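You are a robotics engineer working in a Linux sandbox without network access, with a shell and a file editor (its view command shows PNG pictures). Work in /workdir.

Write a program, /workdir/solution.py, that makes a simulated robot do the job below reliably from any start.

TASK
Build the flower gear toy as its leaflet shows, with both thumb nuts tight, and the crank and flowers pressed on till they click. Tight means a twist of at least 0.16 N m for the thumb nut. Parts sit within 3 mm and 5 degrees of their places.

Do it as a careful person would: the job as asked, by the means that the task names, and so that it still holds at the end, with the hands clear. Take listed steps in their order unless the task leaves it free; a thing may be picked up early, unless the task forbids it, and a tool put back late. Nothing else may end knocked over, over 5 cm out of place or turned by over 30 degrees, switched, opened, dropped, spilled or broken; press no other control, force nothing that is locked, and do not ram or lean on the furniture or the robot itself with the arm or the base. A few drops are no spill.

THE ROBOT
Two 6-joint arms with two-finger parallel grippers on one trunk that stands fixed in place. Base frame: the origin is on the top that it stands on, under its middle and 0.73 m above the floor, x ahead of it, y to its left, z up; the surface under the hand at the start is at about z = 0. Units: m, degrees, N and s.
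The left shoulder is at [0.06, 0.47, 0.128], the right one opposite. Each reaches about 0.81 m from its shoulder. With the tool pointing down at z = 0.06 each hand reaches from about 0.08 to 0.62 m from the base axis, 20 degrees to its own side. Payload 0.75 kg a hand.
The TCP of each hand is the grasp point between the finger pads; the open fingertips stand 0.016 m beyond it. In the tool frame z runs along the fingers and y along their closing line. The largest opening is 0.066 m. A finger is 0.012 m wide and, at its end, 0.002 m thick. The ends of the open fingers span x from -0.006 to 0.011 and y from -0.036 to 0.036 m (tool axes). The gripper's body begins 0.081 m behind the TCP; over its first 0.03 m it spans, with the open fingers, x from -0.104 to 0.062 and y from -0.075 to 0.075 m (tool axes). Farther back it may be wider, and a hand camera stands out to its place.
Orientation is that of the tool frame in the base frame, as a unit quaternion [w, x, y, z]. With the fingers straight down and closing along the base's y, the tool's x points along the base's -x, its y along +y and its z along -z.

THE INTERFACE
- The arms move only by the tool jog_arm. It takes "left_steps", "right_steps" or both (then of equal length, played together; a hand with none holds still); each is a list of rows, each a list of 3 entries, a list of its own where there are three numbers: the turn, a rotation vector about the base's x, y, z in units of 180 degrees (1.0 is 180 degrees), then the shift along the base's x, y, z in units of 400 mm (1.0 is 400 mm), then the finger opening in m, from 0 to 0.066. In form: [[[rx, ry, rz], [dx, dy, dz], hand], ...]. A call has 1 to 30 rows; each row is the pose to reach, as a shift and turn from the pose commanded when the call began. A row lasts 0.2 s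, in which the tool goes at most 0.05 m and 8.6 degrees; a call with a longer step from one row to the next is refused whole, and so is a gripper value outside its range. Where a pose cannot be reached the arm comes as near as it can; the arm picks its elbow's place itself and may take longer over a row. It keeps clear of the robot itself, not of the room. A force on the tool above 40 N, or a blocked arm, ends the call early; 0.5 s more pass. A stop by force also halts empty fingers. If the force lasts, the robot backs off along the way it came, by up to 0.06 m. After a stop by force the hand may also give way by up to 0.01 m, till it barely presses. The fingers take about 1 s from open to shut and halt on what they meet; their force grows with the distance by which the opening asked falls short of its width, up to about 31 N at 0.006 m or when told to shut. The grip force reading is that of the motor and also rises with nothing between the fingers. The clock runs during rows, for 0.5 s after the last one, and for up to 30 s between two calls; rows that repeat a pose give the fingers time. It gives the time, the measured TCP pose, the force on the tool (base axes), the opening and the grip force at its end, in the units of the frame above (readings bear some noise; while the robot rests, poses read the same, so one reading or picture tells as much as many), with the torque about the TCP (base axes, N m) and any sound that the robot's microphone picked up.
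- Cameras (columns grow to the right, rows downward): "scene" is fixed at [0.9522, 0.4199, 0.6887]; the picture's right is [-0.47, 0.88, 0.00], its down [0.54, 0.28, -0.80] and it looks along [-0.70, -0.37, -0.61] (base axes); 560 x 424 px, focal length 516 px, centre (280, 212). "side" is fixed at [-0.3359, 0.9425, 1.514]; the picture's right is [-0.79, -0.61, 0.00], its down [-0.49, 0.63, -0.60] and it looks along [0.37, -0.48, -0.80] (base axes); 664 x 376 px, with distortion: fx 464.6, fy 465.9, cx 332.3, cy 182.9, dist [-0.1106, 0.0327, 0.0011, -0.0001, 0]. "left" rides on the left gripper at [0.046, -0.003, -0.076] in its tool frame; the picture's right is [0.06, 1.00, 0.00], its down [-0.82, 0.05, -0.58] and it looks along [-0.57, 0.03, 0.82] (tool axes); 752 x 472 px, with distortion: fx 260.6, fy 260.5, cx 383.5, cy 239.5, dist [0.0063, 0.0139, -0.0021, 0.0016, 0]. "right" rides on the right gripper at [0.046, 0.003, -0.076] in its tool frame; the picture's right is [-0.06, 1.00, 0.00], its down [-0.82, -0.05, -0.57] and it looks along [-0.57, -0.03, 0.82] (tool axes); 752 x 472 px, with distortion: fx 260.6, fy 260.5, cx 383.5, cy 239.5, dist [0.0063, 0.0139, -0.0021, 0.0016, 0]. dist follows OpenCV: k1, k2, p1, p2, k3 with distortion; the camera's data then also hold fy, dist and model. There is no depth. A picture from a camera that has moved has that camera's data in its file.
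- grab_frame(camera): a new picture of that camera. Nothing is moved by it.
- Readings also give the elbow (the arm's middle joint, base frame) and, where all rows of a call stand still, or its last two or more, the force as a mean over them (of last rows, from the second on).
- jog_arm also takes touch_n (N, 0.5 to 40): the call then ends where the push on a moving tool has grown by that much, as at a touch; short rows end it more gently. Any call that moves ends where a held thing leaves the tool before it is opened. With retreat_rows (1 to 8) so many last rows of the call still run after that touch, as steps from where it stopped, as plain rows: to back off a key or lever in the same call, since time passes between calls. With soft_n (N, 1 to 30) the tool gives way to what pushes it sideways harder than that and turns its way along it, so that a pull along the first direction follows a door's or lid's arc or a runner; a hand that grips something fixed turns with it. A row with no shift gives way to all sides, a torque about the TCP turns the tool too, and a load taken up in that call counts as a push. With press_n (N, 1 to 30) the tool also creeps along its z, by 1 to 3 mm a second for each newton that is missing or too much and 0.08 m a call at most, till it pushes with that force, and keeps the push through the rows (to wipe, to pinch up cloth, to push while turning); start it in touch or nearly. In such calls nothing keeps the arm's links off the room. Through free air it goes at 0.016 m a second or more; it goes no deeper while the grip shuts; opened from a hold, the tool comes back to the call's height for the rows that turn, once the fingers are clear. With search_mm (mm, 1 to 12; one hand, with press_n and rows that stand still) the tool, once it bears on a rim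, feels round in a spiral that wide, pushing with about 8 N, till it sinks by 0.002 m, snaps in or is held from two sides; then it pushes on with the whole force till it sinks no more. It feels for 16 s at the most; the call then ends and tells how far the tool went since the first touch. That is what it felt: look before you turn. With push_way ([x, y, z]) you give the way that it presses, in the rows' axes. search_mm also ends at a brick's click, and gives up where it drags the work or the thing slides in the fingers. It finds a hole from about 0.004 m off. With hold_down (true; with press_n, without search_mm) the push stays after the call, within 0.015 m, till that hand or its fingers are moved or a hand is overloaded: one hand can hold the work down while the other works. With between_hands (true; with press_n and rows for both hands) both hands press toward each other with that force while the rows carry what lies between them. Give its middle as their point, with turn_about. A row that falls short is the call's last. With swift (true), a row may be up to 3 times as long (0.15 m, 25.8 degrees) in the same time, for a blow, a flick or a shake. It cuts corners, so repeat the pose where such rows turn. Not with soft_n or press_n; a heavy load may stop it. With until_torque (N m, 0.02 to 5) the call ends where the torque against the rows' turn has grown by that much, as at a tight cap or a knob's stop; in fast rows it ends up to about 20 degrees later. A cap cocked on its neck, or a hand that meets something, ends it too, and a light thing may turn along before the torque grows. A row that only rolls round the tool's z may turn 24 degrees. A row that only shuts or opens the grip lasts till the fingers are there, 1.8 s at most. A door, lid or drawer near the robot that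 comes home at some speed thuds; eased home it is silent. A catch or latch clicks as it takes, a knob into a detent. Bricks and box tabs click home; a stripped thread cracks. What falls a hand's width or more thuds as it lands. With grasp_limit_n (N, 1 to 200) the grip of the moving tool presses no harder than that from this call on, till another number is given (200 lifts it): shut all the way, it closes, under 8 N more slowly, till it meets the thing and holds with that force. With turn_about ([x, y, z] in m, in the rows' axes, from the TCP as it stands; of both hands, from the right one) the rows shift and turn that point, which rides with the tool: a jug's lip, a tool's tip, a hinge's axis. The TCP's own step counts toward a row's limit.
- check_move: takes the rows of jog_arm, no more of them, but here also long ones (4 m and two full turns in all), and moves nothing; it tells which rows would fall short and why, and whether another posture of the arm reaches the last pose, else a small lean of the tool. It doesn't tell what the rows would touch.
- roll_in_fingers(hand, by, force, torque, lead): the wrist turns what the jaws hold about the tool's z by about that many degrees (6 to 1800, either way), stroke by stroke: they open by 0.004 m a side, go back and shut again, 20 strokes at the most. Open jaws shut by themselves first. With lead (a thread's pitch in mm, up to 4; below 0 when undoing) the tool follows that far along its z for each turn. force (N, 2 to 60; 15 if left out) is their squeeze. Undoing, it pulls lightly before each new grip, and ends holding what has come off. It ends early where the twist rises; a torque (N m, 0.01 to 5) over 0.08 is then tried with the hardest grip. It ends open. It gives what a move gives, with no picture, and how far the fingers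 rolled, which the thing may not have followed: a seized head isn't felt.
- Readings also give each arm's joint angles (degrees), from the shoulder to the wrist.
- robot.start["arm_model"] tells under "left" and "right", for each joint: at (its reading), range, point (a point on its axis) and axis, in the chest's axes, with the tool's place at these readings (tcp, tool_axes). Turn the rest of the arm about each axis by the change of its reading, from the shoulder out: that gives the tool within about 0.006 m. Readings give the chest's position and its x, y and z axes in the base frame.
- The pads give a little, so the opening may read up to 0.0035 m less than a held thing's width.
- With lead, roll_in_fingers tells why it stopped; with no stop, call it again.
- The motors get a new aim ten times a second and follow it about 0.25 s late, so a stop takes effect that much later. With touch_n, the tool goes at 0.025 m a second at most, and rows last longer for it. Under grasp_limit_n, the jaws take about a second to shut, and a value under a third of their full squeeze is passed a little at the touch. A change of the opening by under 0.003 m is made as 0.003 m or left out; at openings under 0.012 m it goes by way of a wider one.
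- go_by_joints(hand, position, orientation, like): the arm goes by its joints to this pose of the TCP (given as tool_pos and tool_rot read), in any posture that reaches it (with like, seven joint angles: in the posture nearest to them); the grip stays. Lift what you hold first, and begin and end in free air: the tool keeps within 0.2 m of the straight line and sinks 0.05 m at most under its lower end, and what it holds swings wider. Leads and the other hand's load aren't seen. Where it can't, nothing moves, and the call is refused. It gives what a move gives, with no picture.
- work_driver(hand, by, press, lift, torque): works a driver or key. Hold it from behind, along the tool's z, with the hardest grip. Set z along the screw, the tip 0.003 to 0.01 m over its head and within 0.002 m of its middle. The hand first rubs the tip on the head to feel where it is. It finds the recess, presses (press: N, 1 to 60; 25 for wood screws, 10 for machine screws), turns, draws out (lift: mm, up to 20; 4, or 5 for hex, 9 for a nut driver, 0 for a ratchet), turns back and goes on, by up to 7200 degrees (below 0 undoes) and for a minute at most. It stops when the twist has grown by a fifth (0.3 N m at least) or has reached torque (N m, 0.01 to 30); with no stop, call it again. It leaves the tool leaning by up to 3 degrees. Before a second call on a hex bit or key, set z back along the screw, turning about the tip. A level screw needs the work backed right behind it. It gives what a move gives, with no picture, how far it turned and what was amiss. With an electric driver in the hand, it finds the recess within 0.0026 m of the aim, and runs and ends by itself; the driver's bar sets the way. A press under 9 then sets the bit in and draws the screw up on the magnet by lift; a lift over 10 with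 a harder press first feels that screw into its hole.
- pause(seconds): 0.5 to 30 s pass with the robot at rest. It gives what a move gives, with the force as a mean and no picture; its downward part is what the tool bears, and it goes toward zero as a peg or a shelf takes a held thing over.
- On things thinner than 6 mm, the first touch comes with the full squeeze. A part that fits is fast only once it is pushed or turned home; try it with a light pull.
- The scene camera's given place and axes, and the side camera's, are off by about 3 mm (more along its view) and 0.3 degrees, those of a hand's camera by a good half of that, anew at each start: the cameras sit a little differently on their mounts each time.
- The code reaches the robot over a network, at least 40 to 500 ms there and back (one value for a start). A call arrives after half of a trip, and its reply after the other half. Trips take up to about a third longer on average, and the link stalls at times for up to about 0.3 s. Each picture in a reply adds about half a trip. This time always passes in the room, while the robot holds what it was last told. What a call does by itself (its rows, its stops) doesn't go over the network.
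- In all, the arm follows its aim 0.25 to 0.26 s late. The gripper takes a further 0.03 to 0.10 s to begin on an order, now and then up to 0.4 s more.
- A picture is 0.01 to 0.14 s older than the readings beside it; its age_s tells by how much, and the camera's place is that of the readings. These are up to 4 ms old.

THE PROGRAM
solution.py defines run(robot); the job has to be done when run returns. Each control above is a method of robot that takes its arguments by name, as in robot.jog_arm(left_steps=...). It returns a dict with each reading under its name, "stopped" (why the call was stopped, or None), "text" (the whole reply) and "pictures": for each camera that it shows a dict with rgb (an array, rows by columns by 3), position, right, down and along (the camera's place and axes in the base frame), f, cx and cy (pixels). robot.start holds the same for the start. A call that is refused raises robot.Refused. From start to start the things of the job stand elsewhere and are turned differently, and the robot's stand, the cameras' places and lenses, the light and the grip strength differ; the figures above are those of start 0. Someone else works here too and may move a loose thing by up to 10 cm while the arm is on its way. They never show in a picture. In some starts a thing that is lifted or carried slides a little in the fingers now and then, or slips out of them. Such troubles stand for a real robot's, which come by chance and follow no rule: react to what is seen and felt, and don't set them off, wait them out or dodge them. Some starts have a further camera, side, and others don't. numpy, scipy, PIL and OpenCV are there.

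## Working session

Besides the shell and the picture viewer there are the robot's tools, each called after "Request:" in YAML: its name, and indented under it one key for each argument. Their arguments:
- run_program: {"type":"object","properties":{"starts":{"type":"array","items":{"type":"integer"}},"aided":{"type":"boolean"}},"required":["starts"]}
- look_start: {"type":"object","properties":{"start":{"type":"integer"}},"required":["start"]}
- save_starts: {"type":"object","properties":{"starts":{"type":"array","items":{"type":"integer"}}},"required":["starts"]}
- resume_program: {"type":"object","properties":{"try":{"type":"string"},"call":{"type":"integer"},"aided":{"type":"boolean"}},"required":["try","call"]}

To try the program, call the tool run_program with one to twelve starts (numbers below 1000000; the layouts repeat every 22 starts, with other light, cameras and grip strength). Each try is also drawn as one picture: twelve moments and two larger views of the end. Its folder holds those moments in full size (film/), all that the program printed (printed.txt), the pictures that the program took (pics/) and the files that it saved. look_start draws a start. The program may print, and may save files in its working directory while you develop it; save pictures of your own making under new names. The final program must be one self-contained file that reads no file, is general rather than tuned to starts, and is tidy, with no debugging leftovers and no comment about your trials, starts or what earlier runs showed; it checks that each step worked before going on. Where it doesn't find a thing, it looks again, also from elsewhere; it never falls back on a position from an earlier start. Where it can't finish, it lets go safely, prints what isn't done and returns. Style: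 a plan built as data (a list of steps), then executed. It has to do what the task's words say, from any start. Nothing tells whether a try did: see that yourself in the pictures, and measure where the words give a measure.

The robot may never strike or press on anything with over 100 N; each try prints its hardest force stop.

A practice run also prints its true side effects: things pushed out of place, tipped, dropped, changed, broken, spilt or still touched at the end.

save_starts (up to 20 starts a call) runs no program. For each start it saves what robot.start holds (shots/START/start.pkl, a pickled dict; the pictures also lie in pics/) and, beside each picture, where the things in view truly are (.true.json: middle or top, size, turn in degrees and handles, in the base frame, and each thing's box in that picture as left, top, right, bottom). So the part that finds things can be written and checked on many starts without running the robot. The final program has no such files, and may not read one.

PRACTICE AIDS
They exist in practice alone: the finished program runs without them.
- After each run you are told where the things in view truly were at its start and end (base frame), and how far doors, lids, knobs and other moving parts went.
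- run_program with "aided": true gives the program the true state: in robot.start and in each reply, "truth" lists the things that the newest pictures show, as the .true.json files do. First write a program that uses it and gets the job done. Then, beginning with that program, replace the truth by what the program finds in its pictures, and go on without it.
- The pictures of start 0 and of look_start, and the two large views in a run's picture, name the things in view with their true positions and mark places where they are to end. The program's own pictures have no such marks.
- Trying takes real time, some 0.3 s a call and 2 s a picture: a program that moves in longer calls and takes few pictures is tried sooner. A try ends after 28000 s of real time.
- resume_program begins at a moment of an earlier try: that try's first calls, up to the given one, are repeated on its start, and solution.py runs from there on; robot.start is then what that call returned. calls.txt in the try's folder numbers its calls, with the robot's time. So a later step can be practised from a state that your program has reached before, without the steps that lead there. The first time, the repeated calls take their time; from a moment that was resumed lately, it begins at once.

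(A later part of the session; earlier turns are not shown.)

```bash
cd /workdir && cat src/g_parts.py src/h_bench.py
```

```text
from f_arm import *
from scipy import ndimage
from scipy.spatial import ConvexHull


# ---------------------------------------------------------------- finding the parts

# Bands of hue (from, to) with their least saturation, and whether the colour may burn out to white.
TINTS = {"red": ([(-5, 13, 0.42)], False), "pink": ([(-40, -5, 0.09)], True), "green": ([(90, 150, 0.18)], False),
         "blue": ([(205, 232, 0.3)], False), "yellow": ([(43, 68, 0.22), (37, 62, 0.58)], True)}


def table_white(view, survey):
    """The colour of the bare table, scaled to a green of one; None if too little of it is in view."""
    grid = np.stack(np.meshgrid(np.arange(120, 440, 8.0), np.arange(-520, 520, 8.0), [0.0]), -1).reshape(-1, 3)
    hidden = view.blind.copy()
    for name in survey.known:
        view.paint(hidden, placed(survey.frame(name), SCENERY[name].corners[0] * [1.06, 1.25, 1]))
    grid = grid[view.shows(grid, hidden)]
    if len(grid) < 100:
        return None
    colours = sampled(view.rgb, view.pixels(grid)[None])[0] + 1.0
    return np.median(colours / colours[:, 1:2], 0)


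def tinted(view, tint, white, with_glare=False):
    """The mask of the pixels that have this tint."""
    if not view.masks:
        hue, saturation, value = cv2.split(cv2.cvtColor(np.float32(view.rgb / white / 255), cv2.COLOR_RGB2HSV))
        for name, (bands, _) in TINTS.items():
            mask = np.any([((hue - low) % 360 < high - low) & (saturation > least) for low, high, least in bands], 0)
            mask = (mask & (value > 0.16) & (view.blind == 0)).astype(np.uint8)
            view.masks[name] = cv2.morphologyEx(mask, cv2.MORPH_OPEN, np.ones((2, 2)))
    if with_glare and TINTS[tint][1]:
        return view.masks[tint] | ((view.rgb.min(2) > 205) & (view.blind == 0))
    return view.masks[tint]


def clearance(points, solids, enough=15.0):
    """The least distance of the points from the table and the solids, counted up to enough; below 0 inside."""
    least = min(points[:, 2].min(), enough)
    for shape, frame in solids:
        local, margin = placed(inverse(frame), points), max(least, 0)
        local = local[((local > shape.low - margin) & (local < shape.high + margin)).all(1)]
        if len(local):
            least = min(least, -shape.depths(local).max())
    return float(least)


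def part_edges(view, shape, frame, reach, screens=()):
    """Matches the edges of a shape that no screen (shape, frame) hides. Gives the match and the shape's points."""
    points, ways, outer = shape.edges(placed(inverse(frame), view.eye))
    world = placed(frame, points)
    for other, place in screens:
        if len(world):
            into = inverse(place)
            clear = other.first_hit(placed(into, view.eye), placed(into, world)) > 0.99
            points, ways, outer, world = points[clear], ways[clear], outer[clear], world[clear]
    edges = Edges(view, view.rgb, world, ways @ frame[:3, :3].T, reach, least=5.0)
    edges.outer = outer
    return edges, points


def belief(frame, about, spreads):
    """The information on a frame that may shift and turn by these spreads at another frame, in that one's axes."""
    carry = np.kron(np.eye(2), about[:3, :3].T)
    carry[:3, 3:] = -about[:3, :3].T @ cross_matrix(about[:3, 3] - frame[:3, 3])
    return carry.T @ np.diag(1 / np.square(spreads)) @ carry


def refine(shape, frame, views, reach, screens=(), prior=np.diag([0.01] * 3 + [4.0] * 3)):
    """Fits a shape's edges in the pictures, from a pose near the right one."""
    start = frame
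    for reach in shrinking(reach):
        matches = [part_edges(view, shape, frame, reach, screens) for view in views]
        for _ in range(3):
            information, pull = prior.copy(), prior @ twist_between(frame, start)
            for edges, points in matches:
                gaps, slope, at = edges.misfit(placed(frame, points))
                rows = twist_slope(slope, at, frame[:3, 3])
                weights = np.minimum(edges.strength / 25, 1) * np.where(edges.outer, 1, 0.5)
                weighted = rows.T * robust_weights(gaps, reach / 2.5) * weights[edges.found]
                information += weighted @ rows
                pull += weighted @ gaps
            frame = nudged(frame, np.linalg.solve(information, pull))
    return frame


def agreement(shape, frame, views, screens=()):
    """The share of a shape's edges that the pictures show in their places."""
    matched = total = 0.0
    for view in views:
        edges, _ = part_edges(view, shape, frame, 2, screens)
        weights = np.where(edges.outer, 1, 0.5)
        matched += (weights * edges.found * np.exp(-0.5 * (edges.offsets / 0.6) ** 2) * np.minimum(edges.strength / 15, 1)).sum()
        total += (weights * edges.open).sum()
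    return matched / (total + 10)


def coloured_spots(views, masks, xs, ys):
    """Places where the pictures agree on a coloured patch, the best first."""
    grid = np.stack(np.meshgrid(np.arange(*xs, 4.0), np.arange(*ys, 4.0), [10.0, 20.0, 30.0], indexing="ij"), -1)
    hits, seen = np.zeros((2,) + grid.shape[:3])
    for view, mask in zip(views, masks):
        at = view.pixels(grid.reshape(len(grid), -1, 3))
        weight = (200 / np.linalg.norm(grid - view.eye, axis=-1)) ** 2
        hits += weight * sampled(mask, at, cv2.INTER_NEAREST).reshape(weight.shape)
        seen += weight * (sampled(view.blind, at, cv2.INTER_NEAREST, 1) == 0).reshape(weight.shape)
    votes = ndimage.uniform_filter(hits / (seen + 0.15), (5, 5, 1))
    peaks = (votes == ndimage.maximum_filter(votes, (9, 9, 5))) & (votes > 0.18)
    return list(grid[peaks][np.argsort(-votes[peaks])])


def patch_at(view, mask, spot, radius):
    """The outline (pixels) of the coloured patch at a spot, and which of its corners are its own."""
    sight = turn_onto(Z, unit(spot - view.eye))
    near, core = np.zeros((2,) + mask.shape, np.uint8)
    view.paint(near, spot + lifted(circle(radius + 12), 0) @ sight.T)
    view.paint(core, spot + lifted(circle(0.6 * radius), 0) @ sight.T)
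    count, labels = cv2.connectedComponents(mask & near)
    sizes = np.bincount(labels[core > 0], minlength=count + 1)[1:]
    if sizes.max() < 15:
        return np.zeros((0, 2)), np.zeros(0, bool)
    patch = np.isin(labels, 1 + np.flatnonzero(sizes > 0.15 * sizes.max()))
    hull = cv2.convexHull(np.argwhere(patch)[:, ::-1].astype(np.int32))[:, 0]
    return hull, cv2.dilate(view.blind | (1 - near), np.ones((5, 5)))[hull[:, 1], hull[:, 0]] == 0


def tangent_planes(views, masks, spot, radius):
    """Planes through the eyes that touch the coloured patch: outward normals, and distances from the spot."""
    planes = [np.zeros((0, 4))]
    for view, mask in zip(views, masks):
        hull, own = patch_at(view, mask, spot, radius)
        if len(hull):
            sight, ways = turn_onto(Z, unit(spot - view.eye)), circle(1.0, corners=12)
            rays = view.rays(hull) @ sight
            reach = rays[:, :2] / rays[:, 2:] @ ways.T
            normals = (unit(np.c_[ways, -reach.max(0)]) @ sight.T)[own[reach.argmax(0)]]
            planes.append(np.c_[normals, normals @ (view.eye - spot)])
    return np.concatenate(planes)


def attitudes(count, spins):
    """Turns that point z evenly all round, upright first, each with these spins about z."""
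    heights = np.linspace(1, -1, count)
    azimuths = np.arange(count) * np.pi * (3 - np.sqrt(5))
    return Rotation.from_euler("ZYZ", [(azimuth, np.arccos(height), spin - azimuth)
                                       for azimuth, height in zip(azimuths, heights) for spin in spins]).as_matrix()


def coloured_hull(shape):
    points = np.concatenate([corners for corners, white in zip(shape.corners, shape.white) if not white])
    return points[ConvexHull(points).vertices]


def likely_poses(kind, planes, spot, floors, count=5):
    """Poses of a part that fit the patch's tangent planes and reach down to one of the floors (heights)."""
    shape, normals = kind.shape, planes[:, :3]
    points = coloured_hull(shape) - shape.middle
    turns = attitudes(240, np.arange(0, 2 * np.pi / kind.folds - 1e-6, 20 * DEG))
    left = planes[:, 3] - np.concatenate([(normals @ some @ points.T).max(2) for some in np.array_split(turns, 12)])
    weights = np.ones_like(left)
    for _ in range(5):
        weighted = normals.T * weights[:, None]
        shifts = np.linalg.solve(weighted @ normals + 0.01 * np.eye(3), weighted @ left[..., None])[..., 0]
        misses = left - shifts @ normals.T
        weights = 1 / (1 + (misses / np.where(misses < 0, 1.0, 2.0)) ** 2)
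    lowest = spot[2] + shifts[:, 2] + (turns[:, 2] @ (kind.bulk.points - shape.middle).T).min(1)
    costs = (np.log1p(misses ** 2) * np.where(misses < 0, 0.6, 1)).sum(1)
    costs += 4 * np.log1p(np.abs(lowest[:, None] - floors).min(1) ** 2 / 9)
    poses, best = [], 0
    while len(poses) < count:
        poses.append(pose(spot + shifts[best] - turns[best] @ shape.middle, turns[best]))
        alike = turns[:, :, 2] @ turns[best, :, 2] > np.cos(24 * DEG)
        costs[alike & ((turns[:, :, 0] @ turns[best, :, 0] > 0.7) | (kind.folds > 1))] = np.inf
        best = np.argmin(costs)
    return poses


def best_spin(kind, frame, views, screens):
    spins = np.arange(6 if kind.folds > 1 else 1) * 2 * np.pi / kind.folds / 6
    return max((frame @ flat_pose(0, 0, spin) for spin in spins), key=lambda spun: agreement(kind.shape, spun, views, screens))


def merit(kind, frame, views, planes, spot, solids):
    """How well a pose explains the pictures: by the edges, by the patch's outline, and by resting on something."""
    misses = planes[:, 3] - ((placed(frame, coloured_hull(kind.shape)) - spot) @ planes[:, :3].T).max(0)
    outline = np.mean(1 / (1 + (misses / np.where(misses < 0, 3.0, 2.0)) ** 2))
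    gap = clearance(placed(frame, np.r_[kind.shape.points, kind.shape.edge_points]), solids)
    return agreement(kind.shape, frame, views, solids) * outline ** 0.5 / (1 + (max(abs(gap) - 1.5, 0) / 5) ** 2)


def recognise(kind, views, masks, spot, floors, solids):
    """The best pose of a part at a spot, with its merit."""
    planes = tangent_planes(views, masks, spot, kind.shape.radius)
    results = [(0.0, None)]
    for frame in likely_poses(kind, planes, spot, floors) if len(planes) >= 10 else ():
        frame = refine(kind.shape, best_spin(kind, frame, views[:2], solids), views[:3], 4, solids)
        frame = refine(kind.shape, best_spin(kind, frame, views[:2], solids), views, 3, solids)
        results.append((merit(kind, frame, views, planes, spot, solids), frame))
    return max(results, key=lambda result: result[0])


def find_leaflet(views, solids):
    """The leaflet's pose (the middle of its foot, z up its face), by the brightness within its rim."""
    wide, lean = LEAFLET_SIZE[0] / 2, pose(axes=turn(-X * LEAFLET_LEAN))
    foot = np.arange(10 - wide, wide, 20)[:, None] * X
    rising = np.arange(10, 130, 12)[:, None] * lean[:3, 2]
    inner, outer = (np.r_[foot + beside, rising + half * X, rising - half * X]
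                    for beside, half in ((4 * lean[:3, 2], wide - 4), (-4 * Y, wide + 4)))
    best = flat_pose(480, 0, -90 * DEG)
    for spans in ((0, 81, 12 * DEG), (210, 3, 0), (12, 6, 2 * DEG)):
        axes = [np.arange(-span, span + step / 2, step) for span, step in zip(spans, (3, 3, 0.5 * DEG))]
        frames = best @ np.array([flat_pose(*guess) for guess in np.stack(np.meshgrid(*axes), -1).reshape(-1, 3)])
        points = np.r_[inner, outer] @ frames[:, :3, :3].transpose(0, 2, 1) + frames[:, None, :3, 3]
        contrast = np.zeros(len(frames))
        for view in views:
            hidden, at = view.blind.copy(), view.pixels(points)
            for shape, frame in solids:
                view.paint(hidden, placed(frame, shape.corners[0]))
            shown = sampled(cv2.dilate(hidden, np.ones((5, 5))), at, cv2.INTER_NEAREST, 1) == 0
            inside, outside = np.split(np.where(shown, np.log(sampled(view.rgb, at).min(2) + 10.0), np.nan), 2, 1)
            contrast += np.nansum(np.clip(inside - outside, -0.3, 0.3), 1)
        best = frames[np.argmax(contrast)]
    return best @ lean
from g_parts import *


# ---------------------------------------------------------------- what stands on the table

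class Trouble(Exception):
    """Something that was tried did not work."""


class Part:
    """A part of the toy. Its pose is kept in the frame of the fixture that it sits in, if any."""

    def __init__(self, survey, name, kind, tint=None):
        self.survey, self.name, self.kind, self.tint = survey, name, kind, tint
        self.anchor = self.local = None

    def put(self, local, anchor=None):
        self.local, self.anchor = local, anchor

    @property
    def frame(self):
        return self.survey.frame(self.anchor) @ self.local if self.anchor else self.local

    @property
    def middle(self):
        return placed(self.frame, self.kind.shape.middle)


class Bench:
    """The fixtures and parts as last seen."""

    def __init__(self):
        self.survey = Survey()
        kinds = ([(f"{colour} axle", AXLE, None) for colour in HOLES] + [(f"{colour} gear", GEARS[colour], colour) for colour in HOLES]
                 + [(f"{colour} flower", FLOWER, colour) for colour in HOLES if colour != "green"]
                 + [(f"{side} nut", NUT, "yellow") for side in POSTS]
                 + [("crank", CRANK, "green"), ("sign", SIGN, None), ("strip", STRIP, None)])
        self.parts = {name: Part(self.survey, name, kind, tint) for name, kind, tint in kinds}
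        self.others = {"robot": (ROBOT_FEET, np.eye(4))}
        self.whites = {hand: [] for hand in SIDE}

    def seen_parts(self, *but):
        return [part for part in self.parts.values() if part.local is not None and part not in but]

    def fixtures(self):
        return [(SCENERY[name], self.survey.frame(name)) for name in sorted(self.survey.known - {"strip"})]

    def solids(self, *but):
        return self.fixtures() + list(self.others.values()) + [(part.kind.bulk, part.frame) for part in self.seen_parts(*but)]

    def near(self, place, reach, *but):
        return [(shape, frame) for shape, frame in self.solids(*but) if -shape.depths(placed(inverse(frame), [place]))[0] < reach]

    def floors(self, place, reach):
        """The heights of the table and of the flat tops within reach of a place."""
        return [0.0] + [FIXTURES[name].top for name in self.survey.known
                        if (np.abs(placed(inverse(self.survey.frame(name)), place)[:2]) < np.array(FIXTURES[name].size) / 2 + reach).all()]

    def masks(self, views, tint, with_glare=False):
        """The patches of this tint that no known part accounts for."""
        masks = []
        for view in views:
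            taken = np.zeros_like(view.blind)
            for part in self.seen_parts():
                for corners in part.kind.bulk.corners if part.tint == tint else ():
                    view.paint(taken, placed(part.frame, corners))
            white = np.median(self.whites[view.hand] or [np.ones(3)], 0)
            masks.append(tinted(view, tint, white, with_glare) & (1 - cv2.dilate(taken, np.ones((3, 3)))))
        return masks

    def identify(self, parts, views, spot):
        """Which of these parts (of one tint) lies at a spot: the merit, the part and its pose."""
        around = spot + lifted(circle(12, corners=4), 0)
        views = sorted((view for view in views if view.shows(around).all()), key=lambda view: length(view.eye - spot))[:4]
        if len(views) < 2:
            return 0.0, None, None
        masks, floors, solids = self.masks(views, parts[0].tint, True), self.floors(spot, 20), self.near(spot, 50)
        kinds = {id(part.kind): part for part in reversed(parts)}
        results = [(*recognise(part.kind, views, masks, spot, floors, solids), part) for part in kinds.values()]
        worth, frame, part = max(results, key=lambda result: result[0])
        return worth, part, frame


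# ---------------------------------------------------------------- a hand at work

CRUISE, PAD = 150.0, np.array([3.4, 0.0, 15.0])


def parked(hand):
    return pose((230, 340 * SIDE[hand], 210), hanging(0))


class Hand(Arm):
    def __init__(self, robot, hand, bench):
        super().__init__(robot, hand, bench.survey)
        self.bench = bench
        self.held = self.in_hand = None

    def take(self, reply):
        super().take(reply)
        self.carry()

    def carry(self):
        if getattr(self, "held", None):
            self.held.put(self.tool @ self.in_hand)

    def look(self, strain=1.0):
        """A picture, placed by the fixtures in it."""
        view = super().look()
        self.survey.advance(view, strain)
        self.survey.hide_fingers(view)
        self.carry()
        covered = np.zeros_like(view.blind)
        for part in self.bench.seen_parts():
            for corners in part.kind.bulk.corners if part.anchor != "strip" else ():
                view.paint(covered, placed(part.frame, corners))
        view.fits = self.survey.locate(view, sorted(self.survey.known), view.blind | cv2.dilate(covered, np.ones((7, 7))))
        self.carry()
        log("  look", self.robot.n - 1, {n[:6]: ok for n, ok in view.fits.items()}, round(getattr(view, "surprise", -1), 1))  #dbg
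        return view

    def line(self, end, step=30.0, start=None):
        """The joints' path along a straight line of the tool, or None where it can't be reached."""
        start = self.tool if start is None else start
        twist = twist_between(start, end)
        count = int(max(length(twist[:3]) / step, length(twist[3:]) / (6 * DEG))) + 1
        path = [self.joints_for(nudged(start, twist * (k + 1) / count)) for k in range(count)]
        return path if all((margins(joints) > -3 * DEG).all() for joints in path) else None

    def slide(self, *stations, step=5.0, grip=None):
        """Goes through these poses in straight lines."""
        lines = [self.line(end, step, start) for start, end in zip((self.tool,) + stations, stations)]
        if not all(lines):
            raise Trouble("a place is out of reach")
        self.move(sum(lines, []), grip)

    def move(self, path, grip=None):
        stopped = self.follow(path, grip)
        if stopped:
            self.reset_aim()
            raise Trouble(f"the {self.hand} arm was stopped: {stopped}")

    def body(self, width):
        """Points of the hand and of what it holds, in the tool's axes."""
        points = hand_points(width)
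        return np.r_[points, placed(self.in_hand, self.held.kind.bulk.points)] if self.held else points

    def overhead(self, tool):
        """The tool's pose as near to the cruising height as its reach allows."""
        inward = unit((shoulder_of(self.hand) - tool[:3, 3]) * [1, 1, 0])
        for rise in np.linspace(max(CRUISE - tool[2, 3], 0), 0, 5):
            for back in np.linspace(0, 0.6 * rise, 4):
                above = shifted(tool, rise * Z + back * inward)
                if (margins(self.joints_for(above)) > 4 * DEG).all():
                    return above
        return tool

    def routes(self, end):
        """Paths of the joints to a pose: straight if that is short, up and across, or by way of a drawn-in posture."""
        twist = twist_between(self.tool, end)
        if length(twist[:3]) < 130 and length(twist[3:]) < 50 * DEG and self.line(end):
            yield self.line(end)
        above = self.overhead(end)
        up, down = self.line(self.overhead(self.tool)), self.line(end, start=above)
        if up and down:
            first, last, home = up[-1], self.joints_for(above), self.joints_for(parked(self.hand))
            drawn_in = [np.r_[joints[0], home[1:5], joints[5]] for joints in (first, last)]
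            for stops in ([last], [drawn_in[0], last], [drawn_in[1], last], drawn_in + [last],
                          [drawn_in[0], np.r_[last[0], home[1:5], first[5]], drawn_in[1], last]):
                yield up + [joints for a, b in zip([first] + stops, stops) for joints in joint_path(self.hand, a, b)] + down

    def travel(self, end, grip=None):
        """Goes to a pose by the first route that is free."""
        solids, body = self.bench.solids(self.held), self.body(max(self.width, grip or 0))

        def room(joints):
            return clearance(placed(self.survey.tool(self.hand, joints), body), solids)

        needed = min(10.0, room(self.joints) - 1, clearance(placed(end, body), solids) - 1)
        for path in self.routes(end):
            if all(room(a + share * (b - a)) > needed for a, b in zip([self.joints] + path, path) for share in (0.5, 1)):
                return self.move(path, grip)
        raise Trouble("there is no free way to a place")

    def squeeze(self, grip, **options):
        self.send([self.aim], grip, **options)

    def study(self, view, part, spreads, reach, about=None):
        """The part's pose by one more picture, from the known one, and how well the picture agrees with it."""
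        screens = self.bench.near(part.middle, 50, part)
        prior = belief(part.frame, pose(part.middle) if about is None else about, spreads)
        frame = refine(part.kind.shape, part.frame, [view], reach, screens, prior)
        return frame, agreement(part.kind.shape, frame, [view], screens)
```

```bash
cd /workdir && cat src/i_plan.py src/j_crew.py src/k_job.py
```

```text
from h_bench import *


# ---------------------------------------------------------------- choosing grips, and places to change them

Grip = namedtuple("Grip", "tool hold cost")
Leg = namedtuple("Leg", "hand grip start end opening outcome")
PITCHES = np.r_[np.arange(-170, 181, 10), 45, -45, 135, -135] * DEG
STEEPEST, BACK_OFF, LEG_COST = 57 * DEG, 30.0, 4.0
SPARE_PLACES = ((165, 0), (150, 190), (150, -190), (310, 290), (310, -320))


def spins(count):
    return np.array([flat_pose(0, 0, k * 2 * np.pi / count) for k in range(count)])


def backed(tool, distance=BACK_OFF):
    return shifted(tool, -distance * tool[:3, 2])


def grips_of(kind, known={}):
    """The poses of the tool, in the part's frame, at which only the pads touch the part."""
    if id(kind) not in known:
        known[id(kind)] = []
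        for rank, hold in enumerate(kind.holds):
            points = hand_points(hold.width + 2)
            for line in hold.lines if hold.width < OPEN - 5 else ():
                for pitch in PITCHES:
                    axes = hanging(line - np.pi / 2, pitch)
                    tool = pose(hold.centre - axes @ (PAD - hold.reach * Z), axes)
                    if all(kind.shape.depths(placed(backed(tool, back), points)).max() < -0.3 for back in (0, 8, 16)):
                        known[id(kind)].append(Grip(tool, hold, 0.5 * rank))
    return known[id(kind)]


def ease(hand, offsets, tools, leaning):
    """A cost for each of many poses of the tool: for its lean, and for joints near their ends; infinite out of reach."""
    tilts = np.arccos(np.clip(-tools[..., 2, 2], -1, 1))
    costs, fair = np.full(tilts.shape, np.inf), (tilts < STEEPEST) & (np.abs(tools[..., 2, 1]) < 0.6)
    there = tools[fair]
    before, above = there.copy(), there.copy()
    before[:, :3, 3] -= BACK_OFF * there[:, :3, 2]
    above[:, 2, 3] += BACK_OFF
    joints = backward(hand, np.array([there, before, above])) - offsets
    spare = margins(joints).min(0) / DEG
    cost = (np.square(np.maximum(16 - spare, 0) / 12).sum(1) + 0.15 * joints[0, :, 5] ** 2 + 3 * there[:, 2, 1] ** 2
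            + leaning * (tilts[fair] / (30 * DEG)) ** 2)
    costs[fair] = np.where((spare > 1).all(1), cost, np.inf)
    return costs


class Planner:
    """Finds the cheapest chain of carries that brings a part to one of its goal poses."""

    def __init__(self, bench, part, goals, fitters, leaning, failed=()):
        self.bench, self.part, self.kind, self.failed = bench, part, part.kind, failed
        self.grips, self.solids = grips_of(part.kind), bench.solids(part)
        self.goals, self.fitters, self.leaning = goals, fitters, leaning

    def resting(self, place, axes):
        return pose(np.r_[(place - axes @ self.kind.shape.middle)[:2], place[2] - (self.kind.shape.points @ axes[2]).min()], axes)

    def spare_places(self):
        """Free level places near the handy ones."""
        radius = self.kind.shape.radius + 12
        disc = lifted(np.r_[circle(radius, corners=16), circle(radius * 0.6, corners=12), circle(radius * 0.25, corners=4)], 0)
        shifts = sorted(((x, y, 0) for x in range(-75, 76, 15) for y in range(-105, 106, 15)), key=length)
        for handy in SPARE_PLACES:
            for place in np.array(shifts, float) + np.r_[handy, 0]:
                place[2] = max(self.bench.floors(place, -radius))
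                if place[2] <= BOARD_TOP and clearance(disc + place + 5 * Z, self.solids) > 4.5 and not any(
                        length((part.middle - place)[:2]) < radius + part.kind.shape.radius + 10
                        for part in self.bench.seen_parts(self.part) if part.kind is not STRIP):
                    yield place
                    break

    def stops(self):
        """Ways to lay the part down: the poses to let go at, the poses that it may then be taken from."""
        headings = spins(12)[:, :3, :3]
        for place in self.spare_places():
            if self.kind.steady is not None:
                standing = [self.resting(place, axes) for axes in spins(24)[:, :3, :3]]
                leaning = [self.resting(place, axes @ turn(X * tilt)) for axes in headings
                           for tilt in (self.kind.steady, -self.kind.steady) if tilt]
                yield standing + leaning, standing
            for rest in self.kind.rests:
                for axes in headings:
                    lying = self.resting(place, axes @ turn(X * rest)) @ spins(2 - self.kind.folds % 2)
                    yield lying, lying

    def table(self, frames, leaning=1.0, hands=SIDE):
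        """The costs by pose of the part, hand and grip."""
        tools = np.array(frames)[:, None] @ np.array([grip.tool for grip in self.grips])
        return np.stack([ease(hand, self.bench.survey.offsets(hand), tools, leaning) + (0 if hand in hands else np.inf)
                         for hand in SIDE], 1)

    def room(self, hand, tool, width, gaps):
        """The widest opening at which the hand has room at this pose, and a cost for how little that is."""
        _, joints, _ = forward(hand, backward(hand, tool))
        forearm = joints[2] + np.linspace(0, 1, 8)[:, None] * (joints[4] - joints[2])
        if clearance(forearm, self.solids, 50) < 45:
            return width, np.inf
        results = []
        for gap in gaps:
            points = hand_points(min(width + 2 * gap, OPEN))
            points = np.concatenate([placed(at, points) for at in (tool, backed(tool, 10), backed(tool), shifted(tool, 20 * Z))])
            free = clearance(points, self.solids, 5.0)
            results.append((0.15 * max(4 - free, 0) ** 2 + 0.3 * (gaps[0] - gap) if free > 0.7 else np.inf, min(width + 2 * gap, OPEN)))
            if free >= 3:
                break
        return min(results)[::-1]

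    def chain(self, stops, limit=np.inf):
        """The first carry of the cheapest chain by way of these stops."""
        takes = [self.part.frame @ spins(self.kind.folds)] + [taken for _, taken in stops]
        leaves = [left for left, _ in stops] + [self.goals]
        frames = [np.concatenate(group) for group in (takes, leaves)]
        taken_from, left_at = (np.repeat(np.arange(len(group)) + first, [len(poses) for poses in group])
                               for group, first in ((takes, 0), (leaves, 1)))
        costs = [self.table(frames[0]) + [grip.cost for grip in self.grips] + LEG_COST,
                 np.concatenate([self.table(left) for left in leaves[:-1]] + [self.table(self.goals, self.leaning, self.fitters)])]
        tools = frames[0][taken_from == 0][:, None] @ np.array([grip.tool for grip in self.grips])
        for tool in self.failed:
            alike = (np.abs(tools - tool)[..., :3, :3].max((2, 3)) < 0.3) & (np.abs(tools - tool)[..., :3, 3].max(2) < 8)
            costs[0][taken_from == 0] += 3.0 * alike[:, None]
        openings = {}
        for _ in range(1500):
            picks, places = (np.minimum.reduceat(cost, np.flatnonzero(np.diff(np.r_[-1, stop]))) for cost, stop
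                             in zip(costs, (taken_from, left_at)))
            to_go = np.r_[np.full(len(picks), np.inf), 0]
            for _ in range(4):
                to_go[:-1] = (picks + (places + to_go[1:, None, None]).min(0)).min((1, 2))
            if to_go[0] >= limit:
                return None
            onward, stop, steps = places + to_go[1:, None, None], 0, []
            while stop < len(picks):
                hand, grip = np.unravel_index(np.argmin(picks[stop] + onward.min(0)), picks.shape[1:])
                following = 1 + np.argmin(onward[:, hand, grip])
                for end, (stops_of, here) in enumerate(((taken_from, stop), (left_at, following))):
                    steps.append((end, np.argmin(np.where(stops_of == here, costs[end][:, hand, grip], np.inf)), hand, grip))
                stop = following
            unchecked = [step for step in steps if step not in openings]
            for end, row, hand, grip in unchecked:
                openings[end, row, hand, grip], cost = self.room(list(SIDE)[hand], frames[end][row] @ self.grips[grip].tool,
                                                                 self.grips[grip].hold.width, (4.0, 2.5) if end else (6.5, 4.5, 3.0))
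                costs[end][row, hand, grip] += cost
            if not unchecked:
                (_, start, hand, grip), (_, end, _, _) = steps[:2]
                log("  plan %.1f" % to_go[0], len(steps) // 2, "legs, checks", len(openings))  #dbg
                outcome = None if len(steps) == 2 else takes[left_at[end]][0]
                return Leg(list(SIDE)[hand], self.grips[grip], frames[0][start], frames[1][end],
                           (openings[steps[0]], openings[steps[1]]), outcome)
        return None

    def first_leg(self):
        return self.chain([], 2 * LEG_COST) or self.chain(list(self.stops()))
from i_plan import *


# ---------------------------------------------------------------- both hands: looking over the table

# Places (x, y on the hand's own side, z), yaws and pitches of the tool.
SETTLING_LOOKS = [((290, 60, 190), 0, 0), ((270, 20, 130), -50, 10), ((280, 60, 110), 30, -10), ((240, 120, 120), -100, 0)]
OVERVIEW = [((360, 150, 190), 0, 15), ((280, 200, 190), 0, 0), ((170, 130, 190), 0, 0), ((170, 330, 190), 0, 0),
            ((280, 330, 190), 0, 0), ((370, 330, 190), 0, 0), ((300, 450, 190), 0, 0)]
FIXTURE_REGIONS = {"base": (285, 0), "strip": (397, 0), "gear board": (310, 300), "flower board": (310, -345)}
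SURE, PLAUSIBLE = 0.48, 0.33


class Scouts:
    def __init__(self, robot):
        self.robot, self.bench = robot, Bench()
        self.survey, self.parts = self.bench.survey, self.bench.parts
        self.hands = {side: Hand(robot, side, self.bench) for side in SIDE}

    def use(self, side):
        """This side's hand, with the other one out of its way."""
        for other in self.hands.values():
            if other.hand != side:
                self.park(other)
        return self.hands[side]

    def park(self, hand):
        if length(twist_between(hand.tool, parked(hand.hand))[:3]) > 30:
            hand.travel(parked(hand.hand))

    def look_from(self, hand, place, yaw, pitch):
        """One picture of the table from above. Fixtures that are not yet known are sought in it."""
        side = SIDE[hand.hand]
        hand.travel(pose(np.multiply(place, (1, side, 1)), hanging(side * yaw * DEG, pitch * DEG)), OPEN)
        view = hand.look()
        for name, near in FIXTURE_REGIONS.items():
            shown = view.shows(placed(flat_pose(*near, -90 * DEG), FIXTURES[name].points)).mean()
            if name not in self.survey.known and shown > (0.4 if name in ("base", "strip") else 0.7) and abs(view.eye[1] - near[1]) < 160:
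                self.survey.search(view, name, near)
                if not self.survey.locate(view, sorted(self.survey.known)).get(name):
                    self.survey.known.remove(name)
                log("found", name, name in self.survey.known, self.survey.state[self.survey.slots[name]])  #dbg
        white = table_white(view, self.survey)
        if white is not None:
            self.bench.whites[hand.hand].append(white)
        return view

    def survey_table(self):
        """Finds the arms' errors, the fixtures, the leaflet and every part."""
        for hand in self.hands.values():
            hand.reset_aim()
        views = []
        for side in SIDE:
            hand = self.use(side)
            hand.travel(pose((290, 60 * SIDE[side], 110), hanging(0)))
            for opening in (20.0, OPEN):
                hand.squeeze(opening)
                self.survey.seat_camera(Arm.look(hand))
            views += [self.look_from(hand, *station) for station in SETTLING_LOOKS + OVERVIEW]
        if set(FIXTURES) - self.survey.known:
            raise Trouble("not found: " + ", ".join(set(FIXTURES) - self.survey.known))
        for colour, place in zip(HOLES, AXLE_STORE):
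            self.parts[f"{colour} axle"].put(pose(place), "gear board")
        self.parts["sign"].put(pose(SIGN_STORE), "flower board")
        self.parts["strip"].put(pose(REST_TOP * Z), "strip")
        self.bench.others["rest"] = (REST, self.survey.frame("strip"))
        self.bench.others["leaflet"] = (LEAFLET, find_leaflet(views, self.bench.solids()[:3] + [(STRIP.bulk, self.parts["strip"].frame)]))
        self.find_parts(views)
        nuts = [self.parts[f"{side} nut"] for side in POSTS]
        if all(nut.local is not None for nut in nuts) and nuts[0].middle[1] < nuts[1].middle[1]:
            nuts[0].local, nuts[1].local = nuts[1].local, nuts[0].local

    def close_views(self, spot, count=3):
        """Pictures of a spot from nearby, from sides as far apart as the arm and the room allow."""
        hand = self.use("left" if spot[1] > 0 else "right")
        yaws, tools = np.arange(0, 360, 20) * DEG, []
        for yaw in yaws:
            eye = spot + 150 * (np.cos(30 * DEG) * Z - np.sin(30 * DEG) * heading(yaw))
            axes = hanging(yaw, 15 * DEG)
            tools.append(pose(eye - axes @ CAMERA_SEAT[hand.hand][:3, 3], axes))
        costs = ease(hand.hand, self.survey.offsets(hand.hand), np.array(tools), 0)
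        costs[[clearance(placed(tool, hand_points(OPEN)), self.bench.solids()) < 12 for tool in tools]] = np.inf
        chosen = []
        while len(chosen) < count and np.isfinite(costs.min()):
            chosen.append(np.argmin(costs))
            costs = costs + 8 * np.maximum(1 - np.abs(wrapped(yaws - yaws[chosen[-1]])) / (110 * DEG), 0)
        views = []
        for index in sorted(chosen, key=lambda k: hand.joints_for(tools[k])[5]):
            hand.travel(tools[index], OPEN)
            views.append(hand.look())
        return views

    def missing(self, tint):
        return [part for part in self.parts.values() if part.tint == tint and part.local is None]

    def find_at(self, parts, views, spot):
        """Puts down the one of these parts that lies at a spot, if one does. Closer pictures are added to the views."""
        worth, part, frame = self.bench.identify(parts, views, spot)
        if worth < SURE:
            views += self.close_views(spot)
            worth, part, frame = self.bench.identify(parts, views, spot)
        log("spot", spot, "%.2f" % worth, part and part.name, frame is not None and (placed(frame, part.kind.shape.middle), round(angle_between(frame[:3, 2], Z) / DEG)))  #dbg
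        if worth > PLAUSIBLE:
            part.put(frame)

    def find_parts(self, views):
        """Seeks every coloured part whose place is not known."""
        for tint in TINTS:
            tried = [placed(self.survey.frame("base"), (u, AXLE_LINE, 30)) for u in POSTS.values()]
            while self.missing(tint) and len(tried) < 8:
                leaflet, stand = self.bench.others["leaflet"]
                spots = [spot for spot in coloured_spots(views, self.bench.masks(views, tint), (70, 570), (-610, 610))
                         if all(length((spot - other)[:2]) > 20 for other in tried)
                         and not (leaflet.depths(placed(inverse(stand), spot - np.outer((-6, 25, 60, 100), X))) > 0).any()]
                if not spots:
                    break
                tried.append(spots[0])
                self.find_at(self.missing(tint), views, spots[0])

    def find(self, part):
        """Seeks a part that is not where it was, on the whole table."""
        views = []
        for side in sorted(SIDE, key=lambda side: -length(twist_between(self.hands[side].tool, parked(side))[:3])):
            views += [self.look_from(self.use(side), *station) for station in SETTLING_LOOKS[:1] + OVERVIEW]
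            self.find_parts(views)
            if part.local is not None:
                return
        raise Trouble(f"the {part.name} was not found")
from j_crew import *


# ---------------------------------------------------------------- both hands: handling the parts

# A part's pose in the base when it is home, how high above that it meets its counterpart, how high it may stay,
# and the number of turns about its axis that do as well.
Seat = namedtuple("Seat", "frame entry slack choices")
LYING = np.r_[2.0, 2.0, 0.7, 2 * DEG, 2 * DEG, 3 * DEG]
HELD = np.r_[1.5, 0.3, 1.0, 1 * DEG, 3 * DEG, 3 * DEG]


class Crew(Scouts):
    def pick(self, hand, part, leg):
        """Takes a part, and lifts it clear."""
        part.put(part.local @ inverse(part.frame) @ leg.start, part.anchor)
        hand.travel(backed(part.frame @ leg.grip.tool), leg.opening[0])
        view = hand.look()
        if part.tint:
            frame, agrees = hand.study(view, part, LYING, 8)
            log("  before", "%.2f" % agrees, show(twist_between(part.frame, frame)))  #dbg
            part.put(frame if agrees > PLAUSIBLE else None)
            if part.local is None:
                raise Trouble(f"the {part.name} is not where it was")
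        target = part.frame @ leg.grip.tool
        hand.slide(backed(target, 16), target)
        missed = twist_between(np.eye(4), inverse(target) @ hand.tool)
        hand.squeeze(0)
        log("  grasp", show(missed), "width", hand.width, leg.grip.hold.width)  #dbg
        if not leg.grip.hold.width - 3.6 < hand.width < leg.grip.hold.width + 2:
            raise Trouble(f"the fingers did not close on the {part.name}")
        grasp = leg.grip.tool @ nudged(np.eye(4), missed * [1, 0, 1, 0, 1, 1])
        hand.held, hand.in_hand = part, inverse(grasp)
        if part.kind is STRIP:
            self.survey.known.discard("strip")
        hand.slide(shifted(hand.tool, 22 * Z), step=4.0)

    def study_held(self, hand, spreads=HELD):
        """Takes a picture, and measures in it how the held part sits in the fingers."""
        view = hand.look()
        if hand.held.kind is not AXLE:
            frame, agrees = hand.study(view, hand.held, spreads, 6, hand.tool @ pose(PAD - 4 * Z))
            log("  held", "%.2f" % agrees, show(twist_between(hand.in_hand, inverse(hand.tool) @ frame)))  #dbg
            if agrees > 0.2:
                hand.in_hand = inverse(hand.tool) @ frame
                hand.carry()

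    def release(self, hand, opening):
        hand.squeeze(opening)
        hand.held = None
        hand.slide(backed(hand.tool), step=6.0)

    def lay(self, hand, part, leg):
        """Lays the held part down, and sees how it has come to rest."""
        floor = placed(leg.end, part.kind.shape.points)[:, 2].min()
        hand.travel(shifted(leg.end, 20 * Z) @ inverse(hand.in_hand))
        self.study_held(hand)
        hand.slide(shifted(leg.end, -1.0 * Z) @ inverse(hand.in_hand), step=3.0)
        log("  laid at", placed(part.frame, part.kind.shape.points)[:, 2].min() - floor, hand.reply[hand.hand + "_force"])  #dbg
        self.release(hand, leg.opening[1] + 4)
        spot, view = part.middle, hand.look()
        frame, agrees = hand.study(view, part, LYING, 6)
        log("  lies", "%.2f" % agrees, show(twist_between(part.frame, frame)))  #dbg
        part.put(frame if agrees > SURE else None)
        if part.local is None:
            self.find_at([part], [view], spot)

    def over_seat(self, hand, seat, height, bias=0):
        return shifted(self.survey.frame("base") @ seat.frame, height * Z - bias) @ inverse(hand.in_hand)

    def off_seat(self, part, seat):
        return twist_between(self.survey.frame("base") @ seat.frame, part.frame)

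    def line_up(self, hand, seat):
        """Brings the held part to just above its counterpart. Gives the sideways bias of the arm that does it."""
        hand.travel(self.over_seat(hand, seat, seat.entry + 16))
        self.study_held(hand)
        bias, stations = 0 * Z, []
        for again in range(4):
            hand.slide(*stations, self.over_seat(hand, seat, seat.entry + 9, bias), self.over_seat(hand, seat, seat.entry + 1.5, bias), step=3.0)
            aimed = self.off_seat(hand.held, seat)
            self.study_held(hand, HELD / 2)
            off = self.off_seat(hand.held, seat)
            log("  over", show(aimed), show(off))  #dbg
            if length(off[:2]) < 0.55 + 0.1 * again:
                break
            bias = bias + 0.7 * aimed[:3] * [1, 1, 0]
            stations = [self.over_seat(hand, seat, seat.entry + 14, bias)]
        return bias

    def feel(self, hand, seat):
        """Feels round for the opening that the held part has missed."""
        down = forward(hand.hand, hand.joints)[0][:3, :3] @ hand.tool[:3, :3].T @ -Z
        began = hand.reply["t"]  #dbg
        hand.send([hand.aim] * 3, press_n=6, search_mm=3, push_way=list(down))
        log("  felt", hand.reply["t"] - began, hand.reply["stopped"], [v for k, v in hand.reply.items() if "went" in k], show(self.off_seat(hand.held, seat)))  #dbg
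        hand.reset_aim()

    def push_down(self, hand, seat, by):
        hand.slide(shifted(hand.tool, -by * Z), step=3.0)
        off = self.off_seat(hand.held, seat)
        log("  down", show(off), hand.reply[hand.hand + "_force"])  #dbg
        return off[2]

    def insert(self, hand, seat):
        """Lowers the held part into its seat."""
        self.line_up(hand, seat)
        height = self.push_down(hand, seat, max(seat.entry + 7, 15))
        if height > seat.entry - 3:
            self.feel(hand, seat)
            height = self.off_seat(hand.held, seat)[2]
            if seat.slack < height < seat.entry - 3:
                height = self.push_down(hand, seat, height + 7)
        if seat.slack < height < seat.entry - 3:
            start = hand.held.frame
            swings = [shifted(start @ flat_pose(0, 0, swing * DEG), -12 * Z) @ inverse(hand.in_hand) for swing in (0, 7, -7, 0)]
            hand.slide(*swings)
            height = self.push_down(hand, seat, self.off_seat(hand.held, seat)[2] + 7)
        self.survey.doubt("base", 0.5, 0.2 * DEG)
        return height < seat.slack

    def bring(self, part, seat, fitters=SIDE, leaning=4.0):
        """Carries a part, changing the grip as needed, till a hand holds it ready for its seat."""
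        for _ in range(6):
            if part.local is None:
                self.find(part)
            goals = self.survey.frame("base") @ seat.frame @ spins(seat.choices)
            leg = Planner(self.bench, part, goals, fitters, leaning).first_leg()
            if leg is None:
                raise Trouble(f"the {part.name} cannot be grasped")
            log(" leg", leg.hand, "hold", leg.grip.hold.width, "from", leg.start[:3, 3], describe(leg.start @ leg.grip.tool), "to", leg.end[:3, 3], describe(leg.end @ leg.grip.tool), leg.opening)  #dbg
            hand = self.use(leg.hand)
            self.pick(hand, part, leg)
            if leg.outcome is None:
                return hand, leg, seat._replace(frame=inverse(self.survey.frame("base")) @ leg.end)
            self.lay(hand, part, leg)
        raise Trouble(f"the {part.name} could not be turned the right way up")

    def mount(self, part, seat):
        hand, leg, seat = self.bring(part, seat)
        for _ in range(3):
            if self.insert(hand, seat):
                break
            hand.slide(self.over_seat(hand, seat, seat.entry + 16))
        else:
            raise Trouble(f"the {part.name} does not go into its place")
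        height = self.off_seat(part, seat)[2]
        hand.slide(hand.tool)
        self.release(hand, leg.opening[1])
        part.put(shifted(seat.frame, max(height, 0) * Z), "base")
        frame, agrees = hand.study(hand.look(), part, LYING * [0.5, 0.5, 3, 1, 1, 1], 5)
        log("  seated", "%.2f" % agrees, show(twist_between(self.survey.frame("base") @ seat.frame, frame)))  #dbg
        if part.tint:
            part.put(inverse(self.survey.frame("base")) @ frame, "base")

    def fit_axle(self, colour):
        self.mount(self.parts[f"{colour} axle"], Seat(pose((HOLES[colour], AXLE_LINE, 10)), 14, 2.5, 24))

    def fit_gear(self, colour):
        """Its teeth are turned to fall between those of the neighbours that are there."""
        order = list(HOLES)
        neighbours = [other for other in order if abs(order.index(other) - order.index(colour)) == 1
                      and self.parts[f"{other} gear"].anchor == "base"]
        phase = np.angle(sum(-np.exp(-1j * TEETH[other] * yaw_of(self.parts[f"{other} gear"].local)) for other in neighbours))
        self.mount(self.parts[f"{colour} gear"], Seat(flat_pose(HOLES[colour], AXLE_LINE, phase / TEETH[colour], BASE_TOP), 20, 2.5, TEETH[colour]))

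    def fit_strip(self):
        self.mount(self.parts["strip"], Seat(pose((0, AXLE_LINE, POST_TOP)), STUD_TOP - POST_TOP, 2.5, 1))


PLAN = ([("survey_table",)] + [("fit_axle", colour) for colour in HOLES]
        + [("fit_gear", colour) for colour in ("red", "blue", "green", "yellow", "pink")] + [("fit_strip",)])
```

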